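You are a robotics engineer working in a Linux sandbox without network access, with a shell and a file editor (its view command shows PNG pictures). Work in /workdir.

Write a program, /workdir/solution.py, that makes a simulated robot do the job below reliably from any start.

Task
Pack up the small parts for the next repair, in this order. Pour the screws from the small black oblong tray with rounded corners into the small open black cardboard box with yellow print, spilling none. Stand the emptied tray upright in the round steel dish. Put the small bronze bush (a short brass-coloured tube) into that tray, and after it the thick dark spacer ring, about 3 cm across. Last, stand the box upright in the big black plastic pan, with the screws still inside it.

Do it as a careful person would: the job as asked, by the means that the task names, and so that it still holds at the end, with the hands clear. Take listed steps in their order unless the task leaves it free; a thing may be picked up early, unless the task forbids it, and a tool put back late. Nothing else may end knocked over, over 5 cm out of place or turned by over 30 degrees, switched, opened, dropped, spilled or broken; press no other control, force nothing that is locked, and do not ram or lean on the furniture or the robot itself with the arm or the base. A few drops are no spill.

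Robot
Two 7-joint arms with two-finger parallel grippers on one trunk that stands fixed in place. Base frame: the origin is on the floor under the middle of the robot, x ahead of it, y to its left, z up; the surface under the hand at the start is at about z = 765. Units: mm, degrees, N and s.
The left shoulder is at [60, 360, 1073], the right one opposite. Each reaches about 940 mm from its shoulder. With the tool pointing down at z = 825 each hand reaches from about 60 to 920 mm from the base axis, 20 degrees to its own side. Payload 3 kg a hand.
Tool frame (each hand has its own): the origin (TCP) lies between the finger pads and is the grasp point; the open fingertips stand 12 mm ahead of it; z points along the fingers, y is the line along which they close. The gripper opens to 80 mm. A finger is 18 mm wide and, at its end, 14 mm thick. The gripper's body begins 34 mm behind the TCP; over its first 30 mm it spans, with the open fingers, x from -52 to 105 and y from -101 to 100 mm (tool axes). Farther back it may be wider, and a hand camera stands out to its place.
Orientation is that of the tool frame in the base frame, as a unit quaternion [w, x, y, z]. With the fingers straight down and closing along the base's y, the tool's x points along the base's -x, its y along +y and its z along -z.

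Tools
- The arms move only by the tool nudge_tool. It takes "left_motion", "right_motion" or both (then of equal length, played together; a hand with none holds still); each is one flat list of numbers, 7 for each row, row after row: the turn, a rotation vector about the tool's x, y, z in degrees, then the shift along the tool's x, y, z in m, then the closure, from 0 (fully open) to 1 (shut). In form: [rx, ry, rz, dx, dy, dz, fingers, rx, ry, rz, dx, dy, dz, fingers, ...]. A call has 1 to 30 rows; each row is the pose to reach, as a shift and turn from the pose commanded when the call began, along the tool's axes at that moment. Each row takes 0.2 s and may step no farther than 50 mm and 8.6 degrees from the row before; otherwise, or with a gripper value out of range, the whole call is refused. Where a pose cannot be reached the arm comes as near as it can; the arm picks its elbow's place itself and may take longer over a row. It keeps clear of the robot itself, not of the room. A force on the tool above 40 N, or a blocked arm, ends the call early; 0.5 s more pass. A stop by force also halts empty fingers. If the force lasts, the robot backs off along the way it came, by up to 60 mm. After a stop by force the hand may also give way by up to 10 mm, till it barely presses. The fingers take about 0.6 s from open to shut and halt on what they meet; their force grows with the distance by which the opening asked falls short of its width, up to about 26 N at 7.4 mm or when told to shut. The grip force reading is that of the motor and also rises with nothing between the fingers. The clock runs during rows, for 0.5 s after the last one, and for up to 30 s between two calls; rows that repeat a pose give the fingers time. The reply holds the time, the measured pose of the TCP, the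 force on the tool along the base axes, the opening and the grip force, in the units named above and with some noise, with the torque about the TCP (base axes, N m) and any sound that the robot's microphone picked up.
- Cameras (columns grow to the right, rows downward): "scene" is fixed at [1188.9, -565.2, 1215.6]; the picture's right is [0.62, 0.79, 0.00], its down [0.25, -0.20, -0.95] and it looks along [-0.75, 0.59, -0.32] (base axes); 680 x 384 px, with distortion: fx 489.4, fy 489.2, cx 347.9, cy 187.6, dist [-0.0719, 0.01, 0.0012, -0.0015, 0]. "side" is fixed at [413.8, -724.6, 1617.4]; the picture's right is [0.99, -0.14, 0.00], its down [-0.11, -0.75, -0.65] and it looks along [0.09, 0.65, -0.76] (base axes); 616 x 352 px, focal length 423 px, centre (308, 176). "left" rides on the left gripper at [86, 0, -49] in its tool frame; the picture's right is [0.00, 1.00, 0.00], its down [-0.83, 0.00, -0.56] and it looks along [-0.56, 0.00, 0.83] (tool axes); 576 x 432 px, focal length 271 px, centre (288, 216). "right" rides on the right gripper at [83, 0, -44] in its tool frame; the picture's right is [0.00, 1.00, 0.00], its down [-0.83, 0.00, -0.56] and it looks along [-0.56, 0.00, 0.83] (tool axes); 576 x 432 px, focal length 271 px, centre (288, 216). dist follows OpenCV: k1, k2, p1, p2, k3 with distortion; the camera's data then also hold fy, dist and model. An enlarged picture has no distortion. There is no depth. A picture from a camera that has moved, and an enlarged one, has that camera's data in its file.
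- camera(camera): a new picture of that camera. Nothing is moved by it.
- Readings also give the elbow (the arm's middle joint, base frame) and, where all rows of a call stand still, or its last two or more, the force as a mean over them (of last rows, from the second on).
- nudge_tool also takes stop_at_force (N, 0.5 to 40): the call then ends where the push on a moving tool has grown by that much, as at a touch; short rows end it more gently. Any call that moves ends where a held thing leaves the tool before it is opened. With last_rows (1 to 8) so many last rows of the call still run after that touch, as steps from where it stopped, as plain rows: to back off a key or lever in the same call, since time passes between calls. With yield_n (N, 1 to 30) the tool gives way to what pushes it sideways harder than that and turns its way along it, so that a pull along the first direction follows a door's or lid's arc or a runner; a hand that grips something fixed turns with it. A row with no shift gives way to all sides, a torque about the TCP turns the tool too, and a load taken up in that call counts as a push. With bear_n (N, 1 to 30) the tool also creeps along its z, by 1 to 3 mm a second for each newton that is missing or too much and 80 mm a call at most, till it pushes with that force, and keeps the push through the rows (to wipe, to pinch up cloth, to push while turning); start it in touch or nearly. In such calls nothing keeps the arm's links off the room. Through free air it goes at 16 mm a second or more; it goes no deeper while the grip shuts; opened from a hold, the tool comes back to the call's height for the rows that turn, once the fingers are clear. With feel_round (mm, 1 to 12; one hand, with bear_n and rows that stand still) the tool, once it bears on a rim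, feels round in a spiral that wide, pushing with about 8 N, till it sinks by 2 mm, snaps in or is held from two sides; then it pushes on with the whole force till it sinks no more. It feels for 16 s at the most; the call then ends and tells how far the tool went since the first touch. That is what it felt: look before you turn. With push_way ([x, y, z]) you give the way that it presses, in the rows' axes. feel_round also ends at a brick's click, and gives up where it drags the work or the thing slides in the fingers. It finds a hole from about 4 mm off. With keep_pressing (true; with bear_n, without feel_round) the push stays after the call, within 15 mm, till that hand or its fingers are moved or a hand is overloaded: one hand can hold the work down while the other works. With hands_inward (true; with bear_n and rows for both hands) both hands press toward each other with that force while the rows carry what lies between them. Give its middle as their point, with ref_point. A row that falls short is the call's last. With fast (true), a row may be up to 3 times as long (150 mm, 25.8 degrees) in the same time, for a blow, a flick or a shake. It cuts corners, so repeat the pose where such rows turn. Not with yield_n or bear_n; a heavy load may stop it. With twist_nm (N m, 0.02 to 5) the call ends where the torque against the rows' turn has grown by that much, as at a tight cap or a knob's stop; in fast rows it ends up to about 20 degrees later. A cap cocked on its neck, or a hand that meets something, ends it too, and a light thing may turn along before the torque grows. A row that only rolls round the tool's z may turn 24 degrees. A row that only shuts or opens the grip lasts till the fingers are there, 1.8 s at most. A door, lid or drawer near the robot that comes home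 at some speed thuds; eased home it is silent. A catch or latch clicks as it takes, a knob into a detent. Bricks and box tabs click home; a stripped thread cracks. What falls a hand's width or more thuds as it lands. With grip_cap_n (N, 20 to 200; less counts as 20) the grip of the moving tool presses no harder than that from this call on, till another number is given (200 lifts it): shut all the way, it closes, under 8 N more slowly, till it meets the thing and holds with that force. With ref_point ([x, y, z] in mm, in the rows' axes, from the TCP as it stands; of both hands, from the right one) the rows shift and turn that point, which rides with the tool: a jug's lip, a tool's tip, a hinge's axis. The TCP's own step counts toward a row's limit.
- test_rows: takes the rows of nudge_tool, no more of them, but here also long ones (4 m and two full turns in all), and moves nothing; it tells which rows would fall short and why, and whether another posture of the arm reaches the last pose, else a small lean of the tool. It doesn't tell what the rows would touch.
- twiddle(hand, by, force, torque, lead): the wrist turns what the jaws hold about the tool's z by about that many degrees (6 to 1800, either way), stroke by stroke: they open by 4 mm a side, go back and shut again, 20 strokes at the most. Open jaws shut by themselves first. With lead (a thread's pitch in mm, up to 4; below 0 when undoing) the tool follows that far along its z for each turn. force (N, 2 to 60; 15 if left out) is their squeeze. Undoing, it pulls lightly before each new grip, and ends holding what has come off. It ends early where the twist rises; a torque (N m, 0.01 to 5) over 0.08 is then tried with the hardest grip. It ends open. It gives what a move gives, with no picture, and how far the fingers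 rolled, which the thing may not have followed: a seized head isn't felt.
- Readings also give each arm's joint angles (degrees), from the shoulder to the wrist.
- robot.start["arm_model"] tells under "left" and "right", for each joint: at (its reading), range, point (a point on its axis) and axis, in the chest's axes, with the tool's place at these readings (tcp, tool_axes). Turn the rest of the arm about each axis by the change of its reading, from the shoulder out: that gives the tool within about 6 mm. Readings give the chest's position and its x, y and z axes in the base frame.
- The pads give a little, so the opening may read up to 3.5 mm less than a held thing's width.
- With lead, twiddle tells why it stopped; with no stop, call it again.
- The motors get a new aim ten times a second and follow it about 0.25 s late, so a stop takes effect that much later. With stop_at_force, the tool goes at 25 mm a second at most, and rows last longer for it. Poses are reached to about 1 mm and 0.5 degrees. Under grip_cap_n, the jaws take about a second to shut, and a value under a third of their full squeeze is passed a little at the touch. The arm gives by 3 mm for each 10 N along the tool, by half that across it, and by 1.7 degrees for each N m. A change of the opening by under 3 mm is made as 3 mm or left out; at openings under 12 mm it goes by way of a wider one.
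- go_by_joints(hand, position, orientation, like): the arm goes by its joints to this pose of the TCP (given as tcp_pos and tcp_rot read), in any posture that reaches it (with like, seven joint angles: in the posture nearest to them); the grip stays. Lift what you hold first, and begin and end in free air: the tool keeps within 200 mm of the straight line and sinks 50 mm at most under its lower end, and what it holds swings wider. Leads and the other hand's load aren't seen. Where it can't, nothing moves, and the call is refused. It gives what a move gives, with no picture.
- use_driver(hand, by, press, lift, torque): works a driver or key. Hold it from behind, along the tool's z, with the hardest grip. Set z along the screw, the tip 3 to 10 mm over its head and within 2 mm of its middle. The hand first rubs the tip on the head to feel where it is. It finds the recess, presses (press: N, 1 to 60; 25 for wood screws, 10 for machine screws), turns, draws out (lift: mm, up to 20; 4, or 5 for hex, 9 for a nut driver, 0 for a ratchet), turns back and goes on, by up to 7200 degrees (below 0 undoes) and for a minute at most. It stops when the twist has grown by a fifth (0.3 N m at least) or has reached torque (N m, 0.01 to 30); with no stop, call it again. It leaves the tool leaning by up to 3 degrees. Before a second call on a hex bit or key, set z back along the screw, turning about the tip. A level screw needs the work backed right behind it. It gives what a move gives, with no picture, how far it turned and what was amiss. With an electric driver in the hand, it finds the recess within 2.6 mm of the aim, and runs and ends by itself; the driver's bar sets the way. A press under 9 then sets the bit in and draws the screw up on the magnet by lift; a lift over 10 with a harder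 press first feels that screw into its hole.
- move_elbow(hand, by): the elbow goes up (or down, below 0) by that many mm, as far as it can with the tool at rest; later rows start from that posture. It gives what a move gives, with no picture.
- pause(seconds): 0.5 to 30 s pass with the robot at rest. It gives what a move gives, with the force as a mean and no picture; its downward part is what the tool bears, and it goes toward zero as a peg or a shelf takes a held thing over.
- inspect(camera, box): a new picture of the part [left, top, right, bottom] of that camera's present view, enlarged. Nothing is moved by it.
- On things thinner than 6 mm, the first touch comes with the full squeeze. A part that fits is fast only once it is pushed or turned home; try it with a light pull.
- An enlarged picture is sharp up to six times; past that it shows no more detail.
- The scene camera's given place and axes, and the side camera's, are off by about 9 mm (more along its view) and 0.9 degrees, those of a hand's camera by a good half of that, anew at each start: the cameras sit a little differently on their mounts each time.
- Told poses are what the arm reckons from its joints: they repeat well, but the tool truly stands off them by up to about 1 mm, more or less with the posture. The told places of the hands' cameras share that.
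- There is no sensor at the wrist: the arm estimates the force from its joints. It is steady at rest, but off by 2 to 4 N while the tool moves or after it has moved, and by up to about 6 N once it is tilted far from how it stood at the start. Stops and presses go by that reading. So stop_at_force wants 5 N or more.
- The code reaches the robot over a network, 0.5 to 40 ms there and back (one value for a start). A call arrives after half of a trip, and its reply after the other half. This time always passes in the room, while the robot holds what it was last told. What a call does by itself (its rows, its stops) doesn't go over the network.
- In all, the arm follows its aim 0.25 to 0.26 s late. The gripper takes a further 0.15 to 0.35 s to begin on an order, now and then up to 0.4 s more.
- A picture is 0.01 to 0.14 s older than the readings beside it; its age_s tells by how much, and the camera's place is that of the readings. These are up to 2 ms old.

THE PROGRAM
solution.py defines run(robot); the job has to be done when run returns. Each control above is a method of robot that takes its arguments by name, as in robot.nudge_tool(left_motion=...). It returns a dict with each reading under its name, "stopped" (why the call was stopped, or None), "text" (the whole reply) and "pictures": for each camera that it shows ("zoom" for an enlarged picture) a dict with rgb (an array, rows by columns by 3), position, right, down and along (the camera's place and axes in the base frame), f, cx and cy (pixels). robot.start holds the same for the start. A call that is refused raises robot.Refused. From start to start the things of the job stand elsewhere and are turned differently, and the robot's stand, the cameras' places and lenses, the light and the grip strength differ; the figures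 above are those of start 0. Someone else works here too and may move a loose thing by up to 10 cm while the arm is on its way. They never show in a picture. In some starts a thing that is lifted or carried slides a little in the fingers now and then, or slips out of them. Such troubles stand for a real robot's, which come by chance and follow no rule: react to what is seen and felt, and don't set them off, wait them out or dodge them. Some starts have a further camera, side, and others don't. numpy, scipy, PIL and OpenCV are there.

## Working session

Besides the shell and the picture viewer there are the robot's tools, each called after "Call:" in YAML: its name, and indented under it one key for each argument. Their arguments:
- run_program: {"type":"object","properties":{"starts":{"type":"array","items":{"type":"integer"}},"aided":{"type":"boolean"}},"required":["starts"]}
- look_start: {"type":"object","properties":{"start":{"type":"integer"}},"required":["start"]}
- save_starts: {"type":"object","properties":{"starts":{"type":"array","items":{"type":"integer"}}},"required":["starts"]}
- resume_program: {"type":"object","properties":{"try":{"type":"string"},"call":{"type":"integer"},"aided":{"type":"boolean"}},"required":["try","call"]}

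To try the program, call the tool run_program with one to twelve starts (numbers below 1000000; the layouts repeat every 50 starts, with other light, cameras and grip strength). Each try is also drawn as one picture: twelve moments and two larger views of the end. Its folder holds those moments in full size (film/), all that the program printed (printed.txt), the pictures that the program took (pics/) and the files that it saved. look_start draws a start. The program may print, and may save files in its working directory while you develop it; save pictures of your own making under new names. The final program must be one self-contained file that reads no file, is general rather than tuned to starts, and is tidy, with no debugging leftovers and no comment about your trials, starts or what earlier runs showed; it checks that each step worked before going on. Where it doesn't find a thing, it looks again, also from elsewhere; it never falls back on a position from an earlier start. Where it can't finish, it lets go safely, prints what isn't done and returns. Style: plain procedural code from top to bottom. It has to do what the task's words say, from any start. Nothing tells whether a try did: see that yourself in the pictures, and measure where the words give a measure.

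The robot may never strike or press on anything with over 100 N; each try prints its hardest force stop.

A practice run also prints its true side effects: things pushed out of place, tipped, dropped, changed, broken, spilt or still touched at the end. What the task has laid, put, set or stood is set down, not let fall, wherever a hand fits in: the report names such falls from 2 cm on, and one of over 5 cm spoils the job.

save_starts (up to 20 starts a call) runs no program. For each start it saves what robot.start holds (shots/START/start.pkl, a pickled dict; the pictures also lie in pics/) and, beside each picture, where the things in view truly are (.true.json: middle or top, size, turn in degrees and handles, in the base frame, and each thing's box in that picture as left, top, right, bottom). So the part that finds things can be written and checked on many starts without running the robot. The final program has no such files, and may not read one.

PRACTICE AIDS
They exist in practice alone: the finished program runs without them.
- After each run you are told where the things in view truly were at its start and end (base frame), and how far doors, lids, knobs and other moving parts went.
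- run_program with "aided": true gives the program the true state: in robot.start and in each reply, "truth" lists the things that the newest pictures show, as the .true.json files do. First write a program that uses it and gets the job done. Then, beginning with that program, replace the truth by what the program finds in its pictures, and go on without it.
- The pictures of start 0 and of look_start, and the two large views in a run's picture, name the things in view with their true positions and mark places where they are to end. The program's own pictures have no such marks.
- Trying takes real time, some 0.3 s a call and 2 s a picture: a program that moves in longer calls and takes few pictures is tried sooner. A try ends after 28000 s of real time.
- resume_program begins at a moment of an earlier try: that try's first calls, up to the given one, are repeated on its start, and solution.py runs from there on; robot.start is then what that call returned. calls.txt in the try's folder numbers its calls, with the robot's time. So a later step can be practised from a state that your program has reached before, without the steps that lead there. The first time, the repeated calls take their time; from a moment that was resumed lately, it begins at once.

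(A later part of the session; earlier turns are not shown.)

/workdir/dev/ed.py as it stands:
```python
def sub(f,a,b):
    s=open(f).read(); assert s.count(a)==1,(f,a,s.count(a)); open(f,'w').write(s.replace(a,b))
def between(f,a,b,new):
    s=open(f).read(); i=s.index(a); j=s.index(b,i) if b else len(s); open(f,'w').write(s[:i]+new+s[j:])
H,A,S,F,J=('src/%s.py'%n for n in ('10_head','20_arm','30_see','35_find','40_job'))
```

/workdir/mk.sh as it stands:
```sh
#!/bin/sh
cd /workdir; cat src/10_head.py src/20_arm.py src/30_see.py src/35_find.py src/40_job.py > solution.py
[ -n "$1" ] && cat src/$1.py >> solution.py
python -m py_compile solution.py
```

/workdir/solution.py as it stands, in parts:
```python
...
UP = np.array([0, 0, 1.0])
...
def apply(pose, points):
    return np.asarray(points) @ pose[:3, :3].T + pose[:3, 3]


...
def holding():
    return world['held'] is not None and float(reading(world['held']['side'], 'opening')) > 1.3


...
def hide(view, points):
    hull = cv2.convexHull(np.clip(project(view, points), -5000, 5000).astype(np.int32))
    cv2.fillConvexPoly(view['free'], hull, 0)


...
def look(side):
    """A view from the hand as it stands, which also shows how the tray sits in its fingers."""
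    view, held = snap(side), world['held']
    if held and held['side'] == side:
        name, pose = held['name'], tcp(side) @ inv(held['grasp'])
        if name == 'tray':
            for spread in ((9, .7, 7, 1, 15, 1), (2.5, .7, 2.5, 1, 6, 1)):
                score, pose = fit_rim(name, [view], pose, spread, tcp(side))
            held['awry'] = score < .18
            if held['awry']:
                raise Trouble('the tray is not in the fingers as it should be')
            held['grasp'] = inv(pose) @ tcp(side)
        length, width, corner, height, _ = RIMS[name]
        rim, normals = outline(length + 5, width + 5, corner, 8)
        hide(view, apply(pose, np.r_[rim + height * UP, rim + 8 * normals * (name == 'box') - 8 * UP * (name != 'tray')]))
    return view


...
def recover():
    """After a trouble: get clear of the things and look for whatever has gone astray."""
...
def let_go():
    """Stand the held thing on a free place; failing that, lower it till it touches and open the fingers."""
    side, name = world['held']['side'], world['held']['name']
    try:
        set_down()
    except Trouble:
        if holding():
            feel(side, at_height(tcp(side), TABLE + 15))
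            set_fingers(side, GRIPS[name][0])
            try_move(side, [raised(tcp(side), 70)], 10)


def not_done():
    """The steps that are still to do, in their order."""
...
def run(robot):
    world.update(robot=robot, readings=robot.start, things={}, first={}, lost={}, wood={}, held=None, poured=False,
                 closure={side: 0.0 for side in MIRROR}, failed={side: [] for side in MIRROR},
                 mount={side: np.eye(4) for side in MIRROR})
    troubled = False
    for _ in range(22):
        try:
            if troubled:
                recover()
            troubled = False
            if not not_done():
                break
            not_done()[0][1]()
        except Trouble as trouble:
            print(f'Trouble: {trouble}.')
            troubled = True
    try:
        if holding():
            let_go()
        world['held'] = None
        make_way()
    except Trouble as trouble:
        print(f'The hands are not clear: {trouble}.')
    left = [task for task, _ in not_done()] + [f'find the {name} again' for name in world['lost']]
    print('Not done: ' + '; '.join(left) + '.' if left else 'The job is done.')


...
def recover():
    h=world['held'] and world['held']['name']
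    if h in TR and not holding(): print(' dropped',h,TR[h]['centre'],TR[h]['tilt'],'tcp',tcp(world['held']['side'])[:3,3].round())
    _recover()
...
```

Call:
run_program:
  starts: [51,72,58,54,66,75]
  aided: true

```text
start 51: the program ran to its end; ended at 1289 s after 787 calls; force stops 0; side effects: none; picture: runs/023_start51/film.png
truly, at the start (base frame, mm): screw tray middle [900.0, 74.0, 776.0], turned -28.0 degrees; box of wood screws middle [415.0, -93.0, 786.0], turned -37.0 degrees; screw middle [888.0, 72.0, 772.0], turned -4.0 degrees; screw middle [924.0, 59.0, 772.0], turned 46.0 degrees; steel parts dish middle [330.0, 154.0, 781.0], turned 33.0 degrees; bronze bush middle [269.0, -29.0, 769.0], turned 63.0 degrees; spacer ring middle [378.0, 474.0, 766.0], turned -35.0 degrees; drain pan middle [461.0, -406.0, 789.0], turned -45.0 degrees; compressor shaft middle [626.0, 304.0, 878.0], turned to -0.0 degrees (shut 0.0, open 360.0); compressor middle [630.0, 311.0, 820.0], turned -90.0 degrees; socket wrench middle [584.0, 200.0, 768.0], turned 4.0 degrees; cold chisel middle [679.0, 234.0, 770.0], turned 1.0 degrees; hook pick middle [647.0, 169.0, 769.0], turned -32.0 degrees; 8 mm spanner middle [711.0, 174.0, 767.0], turned 147.0 degrees; short socket middle [765.0, 211.0, 776.0], turned 5.0 degrees; screwdriver middle [720.0, -101.0, 778.0], turned 17.0 degrees
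truly, at the end (base frame, mm): screw tray middle [329.0, 152.0, 785.0], turned 121.0 degrees; box of wood screws middle [415.0, -93.0, 786.0], turned -37.0 degrees; screw middle [403.0, -82.0, 766.0], turned 75.0 degrees; screw middle [432.0, -95.0, 766.0], turned 110.0 degrees; steel parts dish middle [330.0, 154.0, 781.0], turned 33.0 degrees; bronze bush middle [314.0, 180.0, 787.0], turned -59.0 degrees; spacer ring middle [379.0, 146.0, 791.0], turned 122.0 degrees; drain pan middle [461.0, -406.0, 789.0], turned -45.0 degrees
truly, parts that move: compressor shaft turns from 0 (shut) to 360 (open) degrees: -0 at the start, -0 to -0 on the way, -0 at the end; puller left jaw turns from -8 (shut) to 30 (open) degrees: -0 at the start, -0 to 0.7 on the way, 0.7 at the end; puller tip slides from -50 (shut) to 20 (open) mm: -0 at the start, -0 to -0 on the way, -0 at the end; long nose pliers handle turns from 0 (shut) to 32 (open) degrees: 0 at the start, 0 to 0 on the way, 0 at the end; pulley bearing turns from 0 (shut) to 360 (open) degrees: -0 at the start, -0 to -0 on the way, -0 at the end; puller right jaw turns from -8 (shut) to 30 (open) degrees: -0 at the start, -0.1 to -0 on the way, -0.1 at the end; puller screw turns from 0 (shut) to 360 (open) degrees: -0 at the start, -0 to -0 on the way, -0 at the end; straight circlip pliers handle turns from 0 (shut) to 32 (open) degrees: 0 at the start, 0 to 0 on the way, 0 at the end
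tray left 100 ; bush right 14 ;  EXPDROP bush 12 16
Trouble: the bush has slipped out of the fingers.
 dropped bush [362.0, 167.0, 783.0] 90 tcp [318. 136. 870.]
 err bush find [2.9 0.7 2. ] tilt 0 90
tray left 20 ; bush right 14 ; tray right 8 ; bush right 12 ; ring left 23 ;  EXPDROP ring 17 22
Trouble: the ring has slipped out of the fingers.
 dropped ring [379.0, 146.0, 791.0] 90 tcp [343. 201. 871.]
Trouble: the ring is nowhere to be seen.
Trouble: the ring is nowhere to be seen.
Trouble: the ring is nowhere to be seen.
Trouble: the ring is nowhere to be seen.
Trouble: the ring is nowhere to be seen.
Trouble: the ring is nowhere to be seen.
Trouble: the ring is nowhere to be seen.
Trouble: the ring is nowhere to be seen.
Trouble: the ring is nowhere to be seen.
Trouble: the ring is nowhere to be seen.
Trouble: the ring is nowhere to be seen.
Trouble: the ring is nowhere to be seen.
Trouble: the ring is nowhere to be seen.
Not done: put the ring into the tray; stand the box in the pan; find the ring again.
END (-2, -1, 25, 0) (32, -2, 13, 90) (-31, -40, 17, 90) (-254, 189, 26, 0)

start 72: the program ran to its end; ended at 338 s after 199 calls; force stops 0; side effects: none; picture: runs/023_start72/film.png
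truly, at the start (base frame, mm): screw tray middle [900.0, 24.0, 776.0], turned -28.0 degrees; box of wood screws middle [368.0, -230.0, 786.0], turned 44.0 degrees; screw middle [888.0, 22.0, 772.0], turned -4.0 degrees; screw middle [908.0, 30.0, 772.0], turned 146.0 degrees; steel parts dish middle [319.0, 95.0, 781.0], turned -1.0 degrees; bronze bush middle [404.0, -5.0, 769.0], turned -99.0 degrees; spacer ring middle [490.0, 340.0, 766.0], turned -176.0 degrees; drain pan middle [430.0, -482.0, 789.0], turned -28.0 degrees; compressor shaft middle [626.0, 254.0, 878.0], turned to -0.0 degrees (shut 0.0, open 360.0); compressor middle [630.0, 261.0, 820.0], turned -90.0 degrees; cold chisel middle [679.0, 183.0, 770.0], turned 1.0 degrees; short socket middle [765.0, 161.0, 776.0], turned 5.0 degrees; 8 mm spanner middle [711.0, 124.0, 767.0], turned 147.0 degrees; hook pick middle [647.0, 119.0, 769.0], turned -32.0 degrees; socket wrench middle [584.0, 150.0, 768.0], turned 4.0 degrees; circlip middle [802.0, 153.0, 766.0], turned -150.0 degrees
truly, at the end (base frame, mm): screw tray middle [319.0, 93.0, 785.0], turned 119.0 degrees; box of wood screws middle [428.0, -481.0, 790.0], turned -28.0 degrees; screw middle [419.0, -458.0, 770.0], turned 76.0 degrees; screw middle [454.0, -463.0, 770.0], turned -17.0 degrees; screw middle [450.0, -469.0, 770.0], turned 171.0 degrees; screw middle [445.0, -476.0, 770.0], turned 178.0 degrees; steel parts dish middle [319.0, 95.0, 781.0], turned -1.0 degrees; bronze bush middle [342.0, 67.0, 787.0], turned -29.0 degrees; spacer ring middle [315.0, 103.0, 784.0], turned 119.0 degrees; drain pan middle [430.0, -482.0, 789.0], turned -28.0 degrees
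truly, parts that move: compressor shaft turns from 0 (shut) to 360 (open) degrees: -0 at the start, -0 to -0 on the way, -0 at the end; long nose pliers handle turns from 0 (shut) to 32 (open) degrees: 0 at the start, 0 to 0 on the way, 0 at the end; puller tip slides from -50 (shut) to 20 (open) mm: -0 at the start, -0 to -0 on the way, -0 at the end; puller right jaw turns from -8 (shut) to 30 (open) degrees: -0 at the start, -0 to 0.1 on the way, 0.1 at the end; puller screw turns from 0 (shut) to 360 (open) degrees: -0 at the start, -0 to -0 on the way, -0 at the end; puller left jaw turns from -8 (shut) to 30 (open) degrees: -0 at the start, -0 to 0.2 on the way, 0.2 at the end; straight circlip pliers handle turns from 0 (shut) to 32 (open) degrees: 0 at the start, 0 to 0 on the way, 0 at the end; second case latch turns from 0 (shut) to 100 (open) degrees: -0 at the start, -0 to -0 on the way, -0 at the end
box left 49 ; tray left 44 ; bush right 14 ;  EXPDROP bush 15 22
Trouble: the bush has slipped out of the fingers.
 dropped bush [337.0, 76.0, 787.0] 0 tcp [338.  76. 869.]
ring right 17 ;  EXPDROP ring 15 22
Trouble: the ring has slipped out of the fingers.
 dropped ring [412.0, 235.0, 766.0] 0 tcp [415. 236. 870.]
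ring right 13 ; box right 17 ; The job is done.
END (0, -2, 25, 0) (-34, -8, 13, 0) (11, -1, 10, 0) (-2, 0, 30, 0)

start 58: the program ran to its end; ended at 391 s after 213 calls; force stops 0; side effects: none; picture: runs/023_start58/film.png
truly, at the start (base frame, mm): screw tray middle [900.0, 74.0, 776.0], turned -28.0 degrees; box of wood screws middle [334.0, -89.0, 786.0], turned -43.0 degrees; screw middle [908.0, 80.0, 772.0], turned 146.0 degrees; steel parts dish middle [389.0, 96.0, 781.0], turned -116.0 degrees; bronze bush middle [477.0, -117.0, 769.0], turned -26.0 degrees; spacer ring middle [432.0, 509.0, 766.0], turned -89.0 degrees; drain pan middle [415.0, -390.0, 789.0], turned -99.0 degrees; compressor shaft middle [626.0, 304.0, 878.0], turned to -0.0 degrees (shut 0.0, open 360.0); screwdriver middle [720.0, -101.0, 778.0], turned 17.0 degrees; compressor middle [630.0, 311.0, 820.0], turned -90.0 degrees; socket wrench middle [584.0, 200.0, 768.0], turned 4.0 degrees; long nose pliers handle middle [732.0, -128.0, 770.0], turned to 0.0 degrees (shut 0.0, open 32.0); long nose pliers middle [745.0, -141.0, 770.0], turned 14.0 degrees; hook pick middle [647.0, 169.0, 769.0], turned -32.0 degrees; cold chisel middle [679.0, 233.0, 770.0], turned 1.0 degrees
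truly, at the end (base frame, mm): screw tray middle [391.0, 97.0, 785.0], turned 60.0 degrees; box of wood screws middle [414.0, -391.0, 790.0], turned 96.0 degrees; screw middle [423.0, -402.0, 770.0], turned -5.0 degrees; screw middle [396.0, -366.0, 770.0], turned 112.0 degrees; screw middle [393.0, -406.0, 770.0], turned 158.0 degrees; screw middle [392.0, -377.0, 770.0], turned 159.0 degrees; steel parts dish middle [389.0, 96.0, 781.0], turned -116.0 degrees; bronze bush middle [408.0, 127.0, 787.0], turned 26.0 degrees; spacer ring middle [387.0, 89.0, 784.0], turned -86.0 degrees; drain pan middle [415.0, -390.0, 789.0], turned -99.0 degrees
truly, parts that move: compressor shaft turns from 0 (shut) to 360 (open) degrees: -0 at the start, -0 to -0 on the way, -0 at the end; long nose pliers handle turns from 0 (shut) to 32 (open) degrees: 0 at the start, 0 to 0 on the way, 0 at the end; puller left jaw turns from -8 (shut) to 30 (open) degrees: -0 at the start, -0 to 0.3 on the way, 0.3 at the end; puller tip slides from -50 (shut) to 20 (open) mm: -0 at the start, -0 to -0 on the way, 0 at the end; pulley bearing turns from 0 (shut) to 360 (open) degrees: -0 at the start, -0 to -0 on the way, -0 at the end; puller right jaw turns from -8 (shut) to 30 (open) degrees: -0 at the start, -0 to 0.1 on the way, 0.1 at the end; puller screw turns from 0 (shut) to 360 (open) degrees: -0 at the start, -0 to -0 on the way, 0 at the end; straight circlip pliers handle turns from 0 (shut) to 32 (open) degrees: 0 at the start, 0 to 0 on the way, 0 at the end
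box left 116 ;  MOVED box [31  1  0] 1.0 78.2 nudge_tool (77, 174)
 err box locate [-5.6 -2.1 -0. ] tilt 0 0
Trouble: the box has been moved.
 MOVED box [21  0  0] -2.0 79.6 nudge_tool (90, 84)
tray left 129 ; bush right 15 ;  EXPDROP bush 10 16
Trouble: the bush has slipped out of the fingers.
 dropped bush [420.0, -4.0, 769.0] 0 tcp [414.  16. 870.]
bush right 36 ; ring left 15 ;  EXPDROP ring 14 22
Trouble: the ring has slipped out of the fingers.
 dropped ring [403.0, 229.0, 766.0] 0 tcp [403. 230. 871.]
ring right 13 ; box left 29 ; The job is done.
END (-2, 1, 25, 0) (34, 0, 13, 0) (-9, -1, 10, 0) (1, -1, 30, 0)

start 54: the program ran to its end; ended at 309 s after 179 calls; force stops 0; side effects: none; picture: runs/023_start54/film.png
truly, at the start (base frame, mm): screw tray middle [850.0, 24.0, 776.0], turned -28.0 degrees; box of wood screws middle [424.0, -97.0, 786.0], turned -180.0 degrees; screw middle [858.0, 30.0, 772.0], turned 146.0 degrees; steel parts dish middle [360.0, 100.0, 781.0], turned -90.0 degrees; bronze bush middle [332.0, -89.0, 769.0], turned -131.0 degrees; spacer ring middle [419.0, 410.0, 766.0], turned 136.0 degrees; drain pan middle [350.0, -407.0, 789.0], turned 14.0 degrees; compressor shaft middle [576.0, 254.0, 878.0], turned to -0.0 degrees (shut 0.0, open 360.0); compressor middle [580.0, 261.0, 820.0], turned -90.0 degrees; cold chisel middle [629.0, 183.0, 770.0], turned 1.0 degrees; socket wrench middle [534.0, 150.0, 768.0], turned 4.0 degrees; hook pick middle [597.0, 119.0, 769.0], turned -32.0 degrees; short socket middle [715.0, 161.0, 776.0], turned 5.0 degrees; 8 mm spanner middle [661.0, 124.0, 767.0], turned 147.0 degrees; clutch plate middle [744.0, 286.0, 775.0], turned -80.0 degrees; circlip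 middle [752.0, 153.0, 766.0], turned -150.0 degrees
truly, at the end (base frame, mm): screw tray middle [358.0, 103.0, 785.0], turned -60.0 degrees; box of wood screws middle [372.0, -401.0, 790.0], turned -166.0 degrees; steel parts dish middle [360.0, 100.0, 781.0], turned -90.0 degrees; bronze bush middle [367.0, 69.0, 787.0], turned -118.0 degrees; spacer ring middle [353.0, 113.0, 784.0], turned 112.0 degrees; drain pan middle [350.0, -407.0, 789.0], turned 14.0 degrees
truly, parts that move: compressor shaft turns from 0 (shut) to 360 (open) degrees: -0 at the start, -0 to -0 on the way, -0 at the end; puller left jaw turns from -8 (shut) to 30 (open) degrees: -0 at the start, -0 to -0 on the way, 0 at the end; straight circlip pliers handle turns from 0 (shut) to 32 (open) degrees: 0 at the start, 0 to 0 on the way, 0 at the end; long nose pliers handle turns from 0 (shut) to 32 (open) degrees: 0 at the start, 0 to 0 on the way, 0 at the end; puller tip slides from -50 (shut) to 20 (open) mm: -0 at the start, -0 to -0 on the way, 0 at the end; puller right jaw turns from -8 (shut) to 30 (open) degrees: -0 at the start, -0 to -0 on the way, -0 at the end; puller screw turns from 0 (shut) to 360 (open) degrees: -0 at the start, -0 to -0 on the way, 0 at the end; second case latch turns from 0 (shut) to 100 (open) degrees: -0 at the start, -0 to -0 on the way, -0 at the end
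tray right 35 ; bush left 16 ;  EXPDROP bush 13 16
Trouble: the bush has slipped out of the fingers.
 dropped bush [364.0, 73.0, 787.0] 0 tcp [364.  73. 870.]
ring left 15 ;  EXPDROP ring 13 22
Trouble: the ring has slipped out of the fingers.
 dropped ring [375.0, 228.0, 766.0] 0 tcp [380. 226. 870.]
ring right 13 ; box right 32 ; The job is done.
END (-3, -2, 25, 0) (34, -9, 13, 0) (-11, 1, 10, 0) (23, 0, 30, 0)

start 66: the program ran to its end; ended at 348 s after 194 calls; force stops 0; side effects: none; picture: runs/023_start66/film.png
truly, at the start (base frame, mm): screw tray middle [900.0, 174.0, 776.0], turned -28.0 degrees; box of wood screws middle [424.0, 76.0, 786.0], turned -158.0 degrees; screw middle [875.0, 192.0, 772.0], turned 76.0 degrees; screw middle [888.0, 172.0, 772.0], turned -4.0 degrees; screw middle [908.0, 180.0, 772.0], turned 146.0 degrees; steel parts dish middle [324.0, 245.0, 781.0], turned 97.0 degrees; bronze bush middle [376.0, -23.0, 769.0], turned 39.0 degrees; spacer ring middle [338.0, 382.0, 766.0], turned -144.0 degrees; drain pan middle [361.0, -343.0, 789.0], turned 48.0 degrees; compressor shaft middle [626.0, 404.0, 878.0], turned to -0.0 degrees (shut 0.0, open 360.0); compressor middle [630.0, 411.0, 820.0], turned -90.0 degrees; socket wrench middle [584.0, 300.0, 768.0], turned 4.0 degrees; screwdriver middle [720.0, -1.0, 778.0], turned 17.0 degrees; cold chisel middle [679.0, 334.0, 770.0], turned 1.0 degrees; hook pick middle [647.0, 269.0, 769.0], turned -32.0 degrees
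truly, at the end (base frame, mm): screw tray middle [329.0, 246.0, 785.0], turned 118.0 degrees; box of wood screws middle [362.0, -344.0, 790.0], turned -132.0 degrees; screw middle [336.0, -347.0, 770.0], turned 73.0 degrees; screw middle [351.0, -321.0, 774.0], turned -10.0 degrees; screw middle [362.0, -383.0, 770.0], turned -91.0 degrees; screw middle [363.0, -310.0, 770.0], turned 127.0 degrees; steel parts dish middle [324.0, 246.0, 781.0], turned 98.0 degrees; bronze bush middle [345.0, 215.0, 787.0], turned -172.0 degrees; spacer ring middle [321.0, 264.0, 784.0], turned -80.0 degrees; drain pan middle [361.0, -343.0, 789.0], turned 48.0 degrees
truly, parts that move: compressor shaft turns from 0 (shut) to 360 (open) degrees: -0 at the start, -0 to -0 on the way, -0 at the end; puller tip slides from -50 (shut) to 20 (open) mm: -0 at the start, -0 to -0 on the way, -0 at the end; puller right jaw turns from -8 (shut) to 30 (open) degrees: -0 at the start, -0 to 0.1 on the way, 0.1 at the end; puller left jaw turns from -8 (shut) to 30 (open) degrees: -0 at the start, -0 to 0.2 on the way, 0.2 at the end; puller screw turns from 0 (shut) to 360 (open) degrees: -0 at the start, -0 to -0 on the way, -0 at the end; long nose pliers handle turns from 0 (shut) to 32 (open) degrees: 0 at the start, 0 to 0 on the way, 0 at the end; pulley bearing turns from 0 (shut) to 360 (open) degrees: -0 at the start, -0 to -0 on the way, -0 at the end
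tray left 233 ;  err dish locate [ 1.1 -6.8  0. ] tilt 0 0
bush right 17 ;  EXPDROP bush 18 22
Trouble: the bush has slipped out of the fingers.
 dropped bush [339.0, 201.0, 805.0] 0 tcp [338. 201. 871.]
bush right 30 ; ring right 55 ;  EXPDROP ring 13 16
Trouble: the ring has slipped out of the fingers.
 dropped ring [319.0, 263.0, 792.0] 33 tcp [322. 264. 869.]
ring right 65 ;  none ring 42
Trouble: the fingers did not close on the ring.
box left 18 ; The job is done.
END (-1, -5, 25, 0) (-35, 0, 13, 0) (20, -1, 10, 0) (0, -1, 30, 0)

start 75: the program ran to its end; ended at 1292 s after 784 calls; force stops 0; side effects: none; picture: runs/023_start75/film.png
truly, at the start (base frame, mm): screw tray middle [850.0, 24.0, 776.0], turned -28.0 degrees; box of wood screws middle [436.0, -62.0, 786.0], turned -82.0 degrees; steel parts dish middle [331.0, 139.0, 781.0], turned 39.0 degrees; bronze bush middle [300.0, -148.0, 769.0], turned -6.0 degrees; spacer ring middle [279.0, 304.0, 766.0], turned 37.0 degrees; drain pan middle [395.0, -505.0, 789.0], turned -146.0 degrees; compressor shaft middle [576.0, 254.0, 878.0], turned to -0.0 degrees (shut 0.0, open 360.0); screwdriver middle [670.0, -151.0, 778.0], turned 17.0 degrees; compressor middle [580.0, 261.0, 820.0], turned -90.0 degrees; long nose pliers handle middle [682.0, -178.0, 770.0], turned to 0.0 degrees (shut 0.0, open 32.0); long nose pliers middle [695.0, -191.0, 770.0], turned 14.0 degrees; cold chisel middle [629.0, 184.0, 770.0], turned 1.0 degrees; deep socket middle [642.0, -44.0, 773.0], turned -129.0 degrees; hook pick middle [597.0, 119.0, 769.0], turned -32.0 degrees; short socket middle [715.0, 161.0, 776.0], turned 5.0 degrees; 8 mm spanner middle [661.0, 124.0, 767.0], turned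 147.0 degrees
truly, at the end (base frame, mm): screw tray middle [327.0, 137.0, 785.0], turned -20.0 degrees; box of wood screws middle [436.0, -62.0, 786.0], turned -82.0 degrees; screw middle [439.0, -41.0, 766.0], turned 126.0 degrees; screw middle [417.0, -70.0, 766.0], turned 157.0 degrees; screw middle [441.0, -55.0, 770.0], turned 116.0 degrees; screw middle [459.0, -61.0, 766.0], turned 19.0 degrees; steel parts dish middle [328.0, 138.0, 781.0], turned 43.0 degrees; bronze bush middle [296.0, 151.0, 787.0], turned 70.0 degrees; spacer ring middle [328.0, 181.0, 791.0], turned 14.0 degrees; drain pan middle [395.0, -505.0, 789.0], turned -146.0 degrees
truly, parts that move: compressor shaft turns from 0 (shut) to 360 (open) degrees: -0 at the start, -0 to -0 on the way, -0 at the end; long nose pliers handle turns from 0 (shut) to 32 (open) degrees: 0 at the start, 0 to 0 on the way, 0 at the end; puller left jaw turns from -8 (shut) to 30 (open) degrees: -0 at the start, -0 to -0 on the way, 0 at the end; straight circlip pliers handle turns from 0 (shut) to 32 (open) degrees: 0 at the start, 0 to 0 on the way, 0 at the end; puller tip slides from -50 (shut) to 20 (open) mm: -0 at the start, -0 to -0 on the way, -0 at the end; puller right jaw turns from -8 (shut) to 30 (open) degrees: -0 at the start, -0 to -0 on the way, 0 at the end; puller screw turns from 0 (shut) to 360 (open) degrees: -0 at the start, -0 to -0 on the way, -0 at the end; second case latch turns from 0 (shut) to 100 (open) degrees: -0 at the start, -0 to -0 on the way, -0 at the end
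tray right 49 ; bush left 15 ;  EXPDROP bush 11 16
Trouble: the bush has slipped out of the fingers.
 dropped bush [350.0, 91.0, 783.0] 90 tcp [333.  68. 870.]
tray right 24 ; bush right 41 ; tray right 9 ; bush right 14 ; ring right 16 ;  EXPDROP ring 18 22
Trouble: the ring has slipped out of the fingers.
 dropped ring [328.0, 181.0, 791.0] 90 tcp [317. 192. 870.]
Trouble: the ring is nowhere to be seen.
Trouble: the ring is nowhere to be seen.
Trouble: the ring is nowhere to be seen.
Trouble: the ring is nowhere to be seen.
Trouble: the ring is nowhere to be seen.
Trouble: the ring is nowhere to be seen.
Trouble: the ring is nowhere to be seen.
Trouble: the ring is nowhere to be seen.
Trouble: the ring is nowhere to be seen.
Trouble: the ring is nowhere to be seen.
Trouble: the ring is nowhere to be seen.
Trouble: the ring is nowhere to be seen.
Trouble: the ring is nowhere to be seen.
Not done: put the ring into the tray; stand the box in the pan; find the ring again.
END (-1, 0, 25, 0) (-34, 3, 13, 90) (-14, 42, 17, 90) (-282, -344, 26, 0)
```

```bash
cd /workdir; cat > /tmp/e1.py <<'E'
exec(open('dev/ed.py').read())
sub(F,"""        hide(view, apply(pose, np.r_[rim + height * UP, rim + 8 * normals * (name == 'box') - 8 * UP * (name != 'tray')]))
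""","""        foot = rim + 8 * normals * (name == 'box') - 8 * UP * (name != 'tray')
        hide(view, apply(pose, np.r_[rim + height * UP, foot]))
""")
between(J,"    troubled = False\n    for _ in range(22):","    try:\n        if holding():\n            let_go()","""    in_a_row = 0
    for _ in range(30):
        try:
            if in_a_row:
                recover()
            if not not_done():
                break
            not_done()[0][1]()
            in_a_row = 0
        except Trouble as trouble:
            print(f'Trouble: {trouble}.')
            in_a_row += 1
            if in_a_row == 10:
                break
""")
E
python /tmp/e1.py; ./mk.sh; python -m pyflakes solution.py; python -m pycodestyle --max-line-length=120 solution.py; awk 'length>120' solution.py; python - <<'E'
import ast,re
s=open('/workdir/solution.py').read()
t=ast.parse(s)
names=[n.name for n in t.body if isinstance(n,(ast.FunctionDef,ast.ClassDef))]+[x.id for n in t.body if isinstance(n,ast.Assign) for x in n.targets]
print([n for n in names if len(re.findall(r'\b'+n+r'\b',s))<2])
L=s.split('\n')
for i,l in enumerate(L):
    if (l.startswith('def ') or l.startswith('@')) and not L[i-1].startswith('@') and not(L[i-1]=='' and (L[i-2]=='' and L[i-3]!='' or L[i-2].startswith('# --'))): print('blank',i,l)
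print(len(L))
E
```

```text
['run']
1319
python3.13: No module named pyflakes
python3.13: No module named pycodestyle
```

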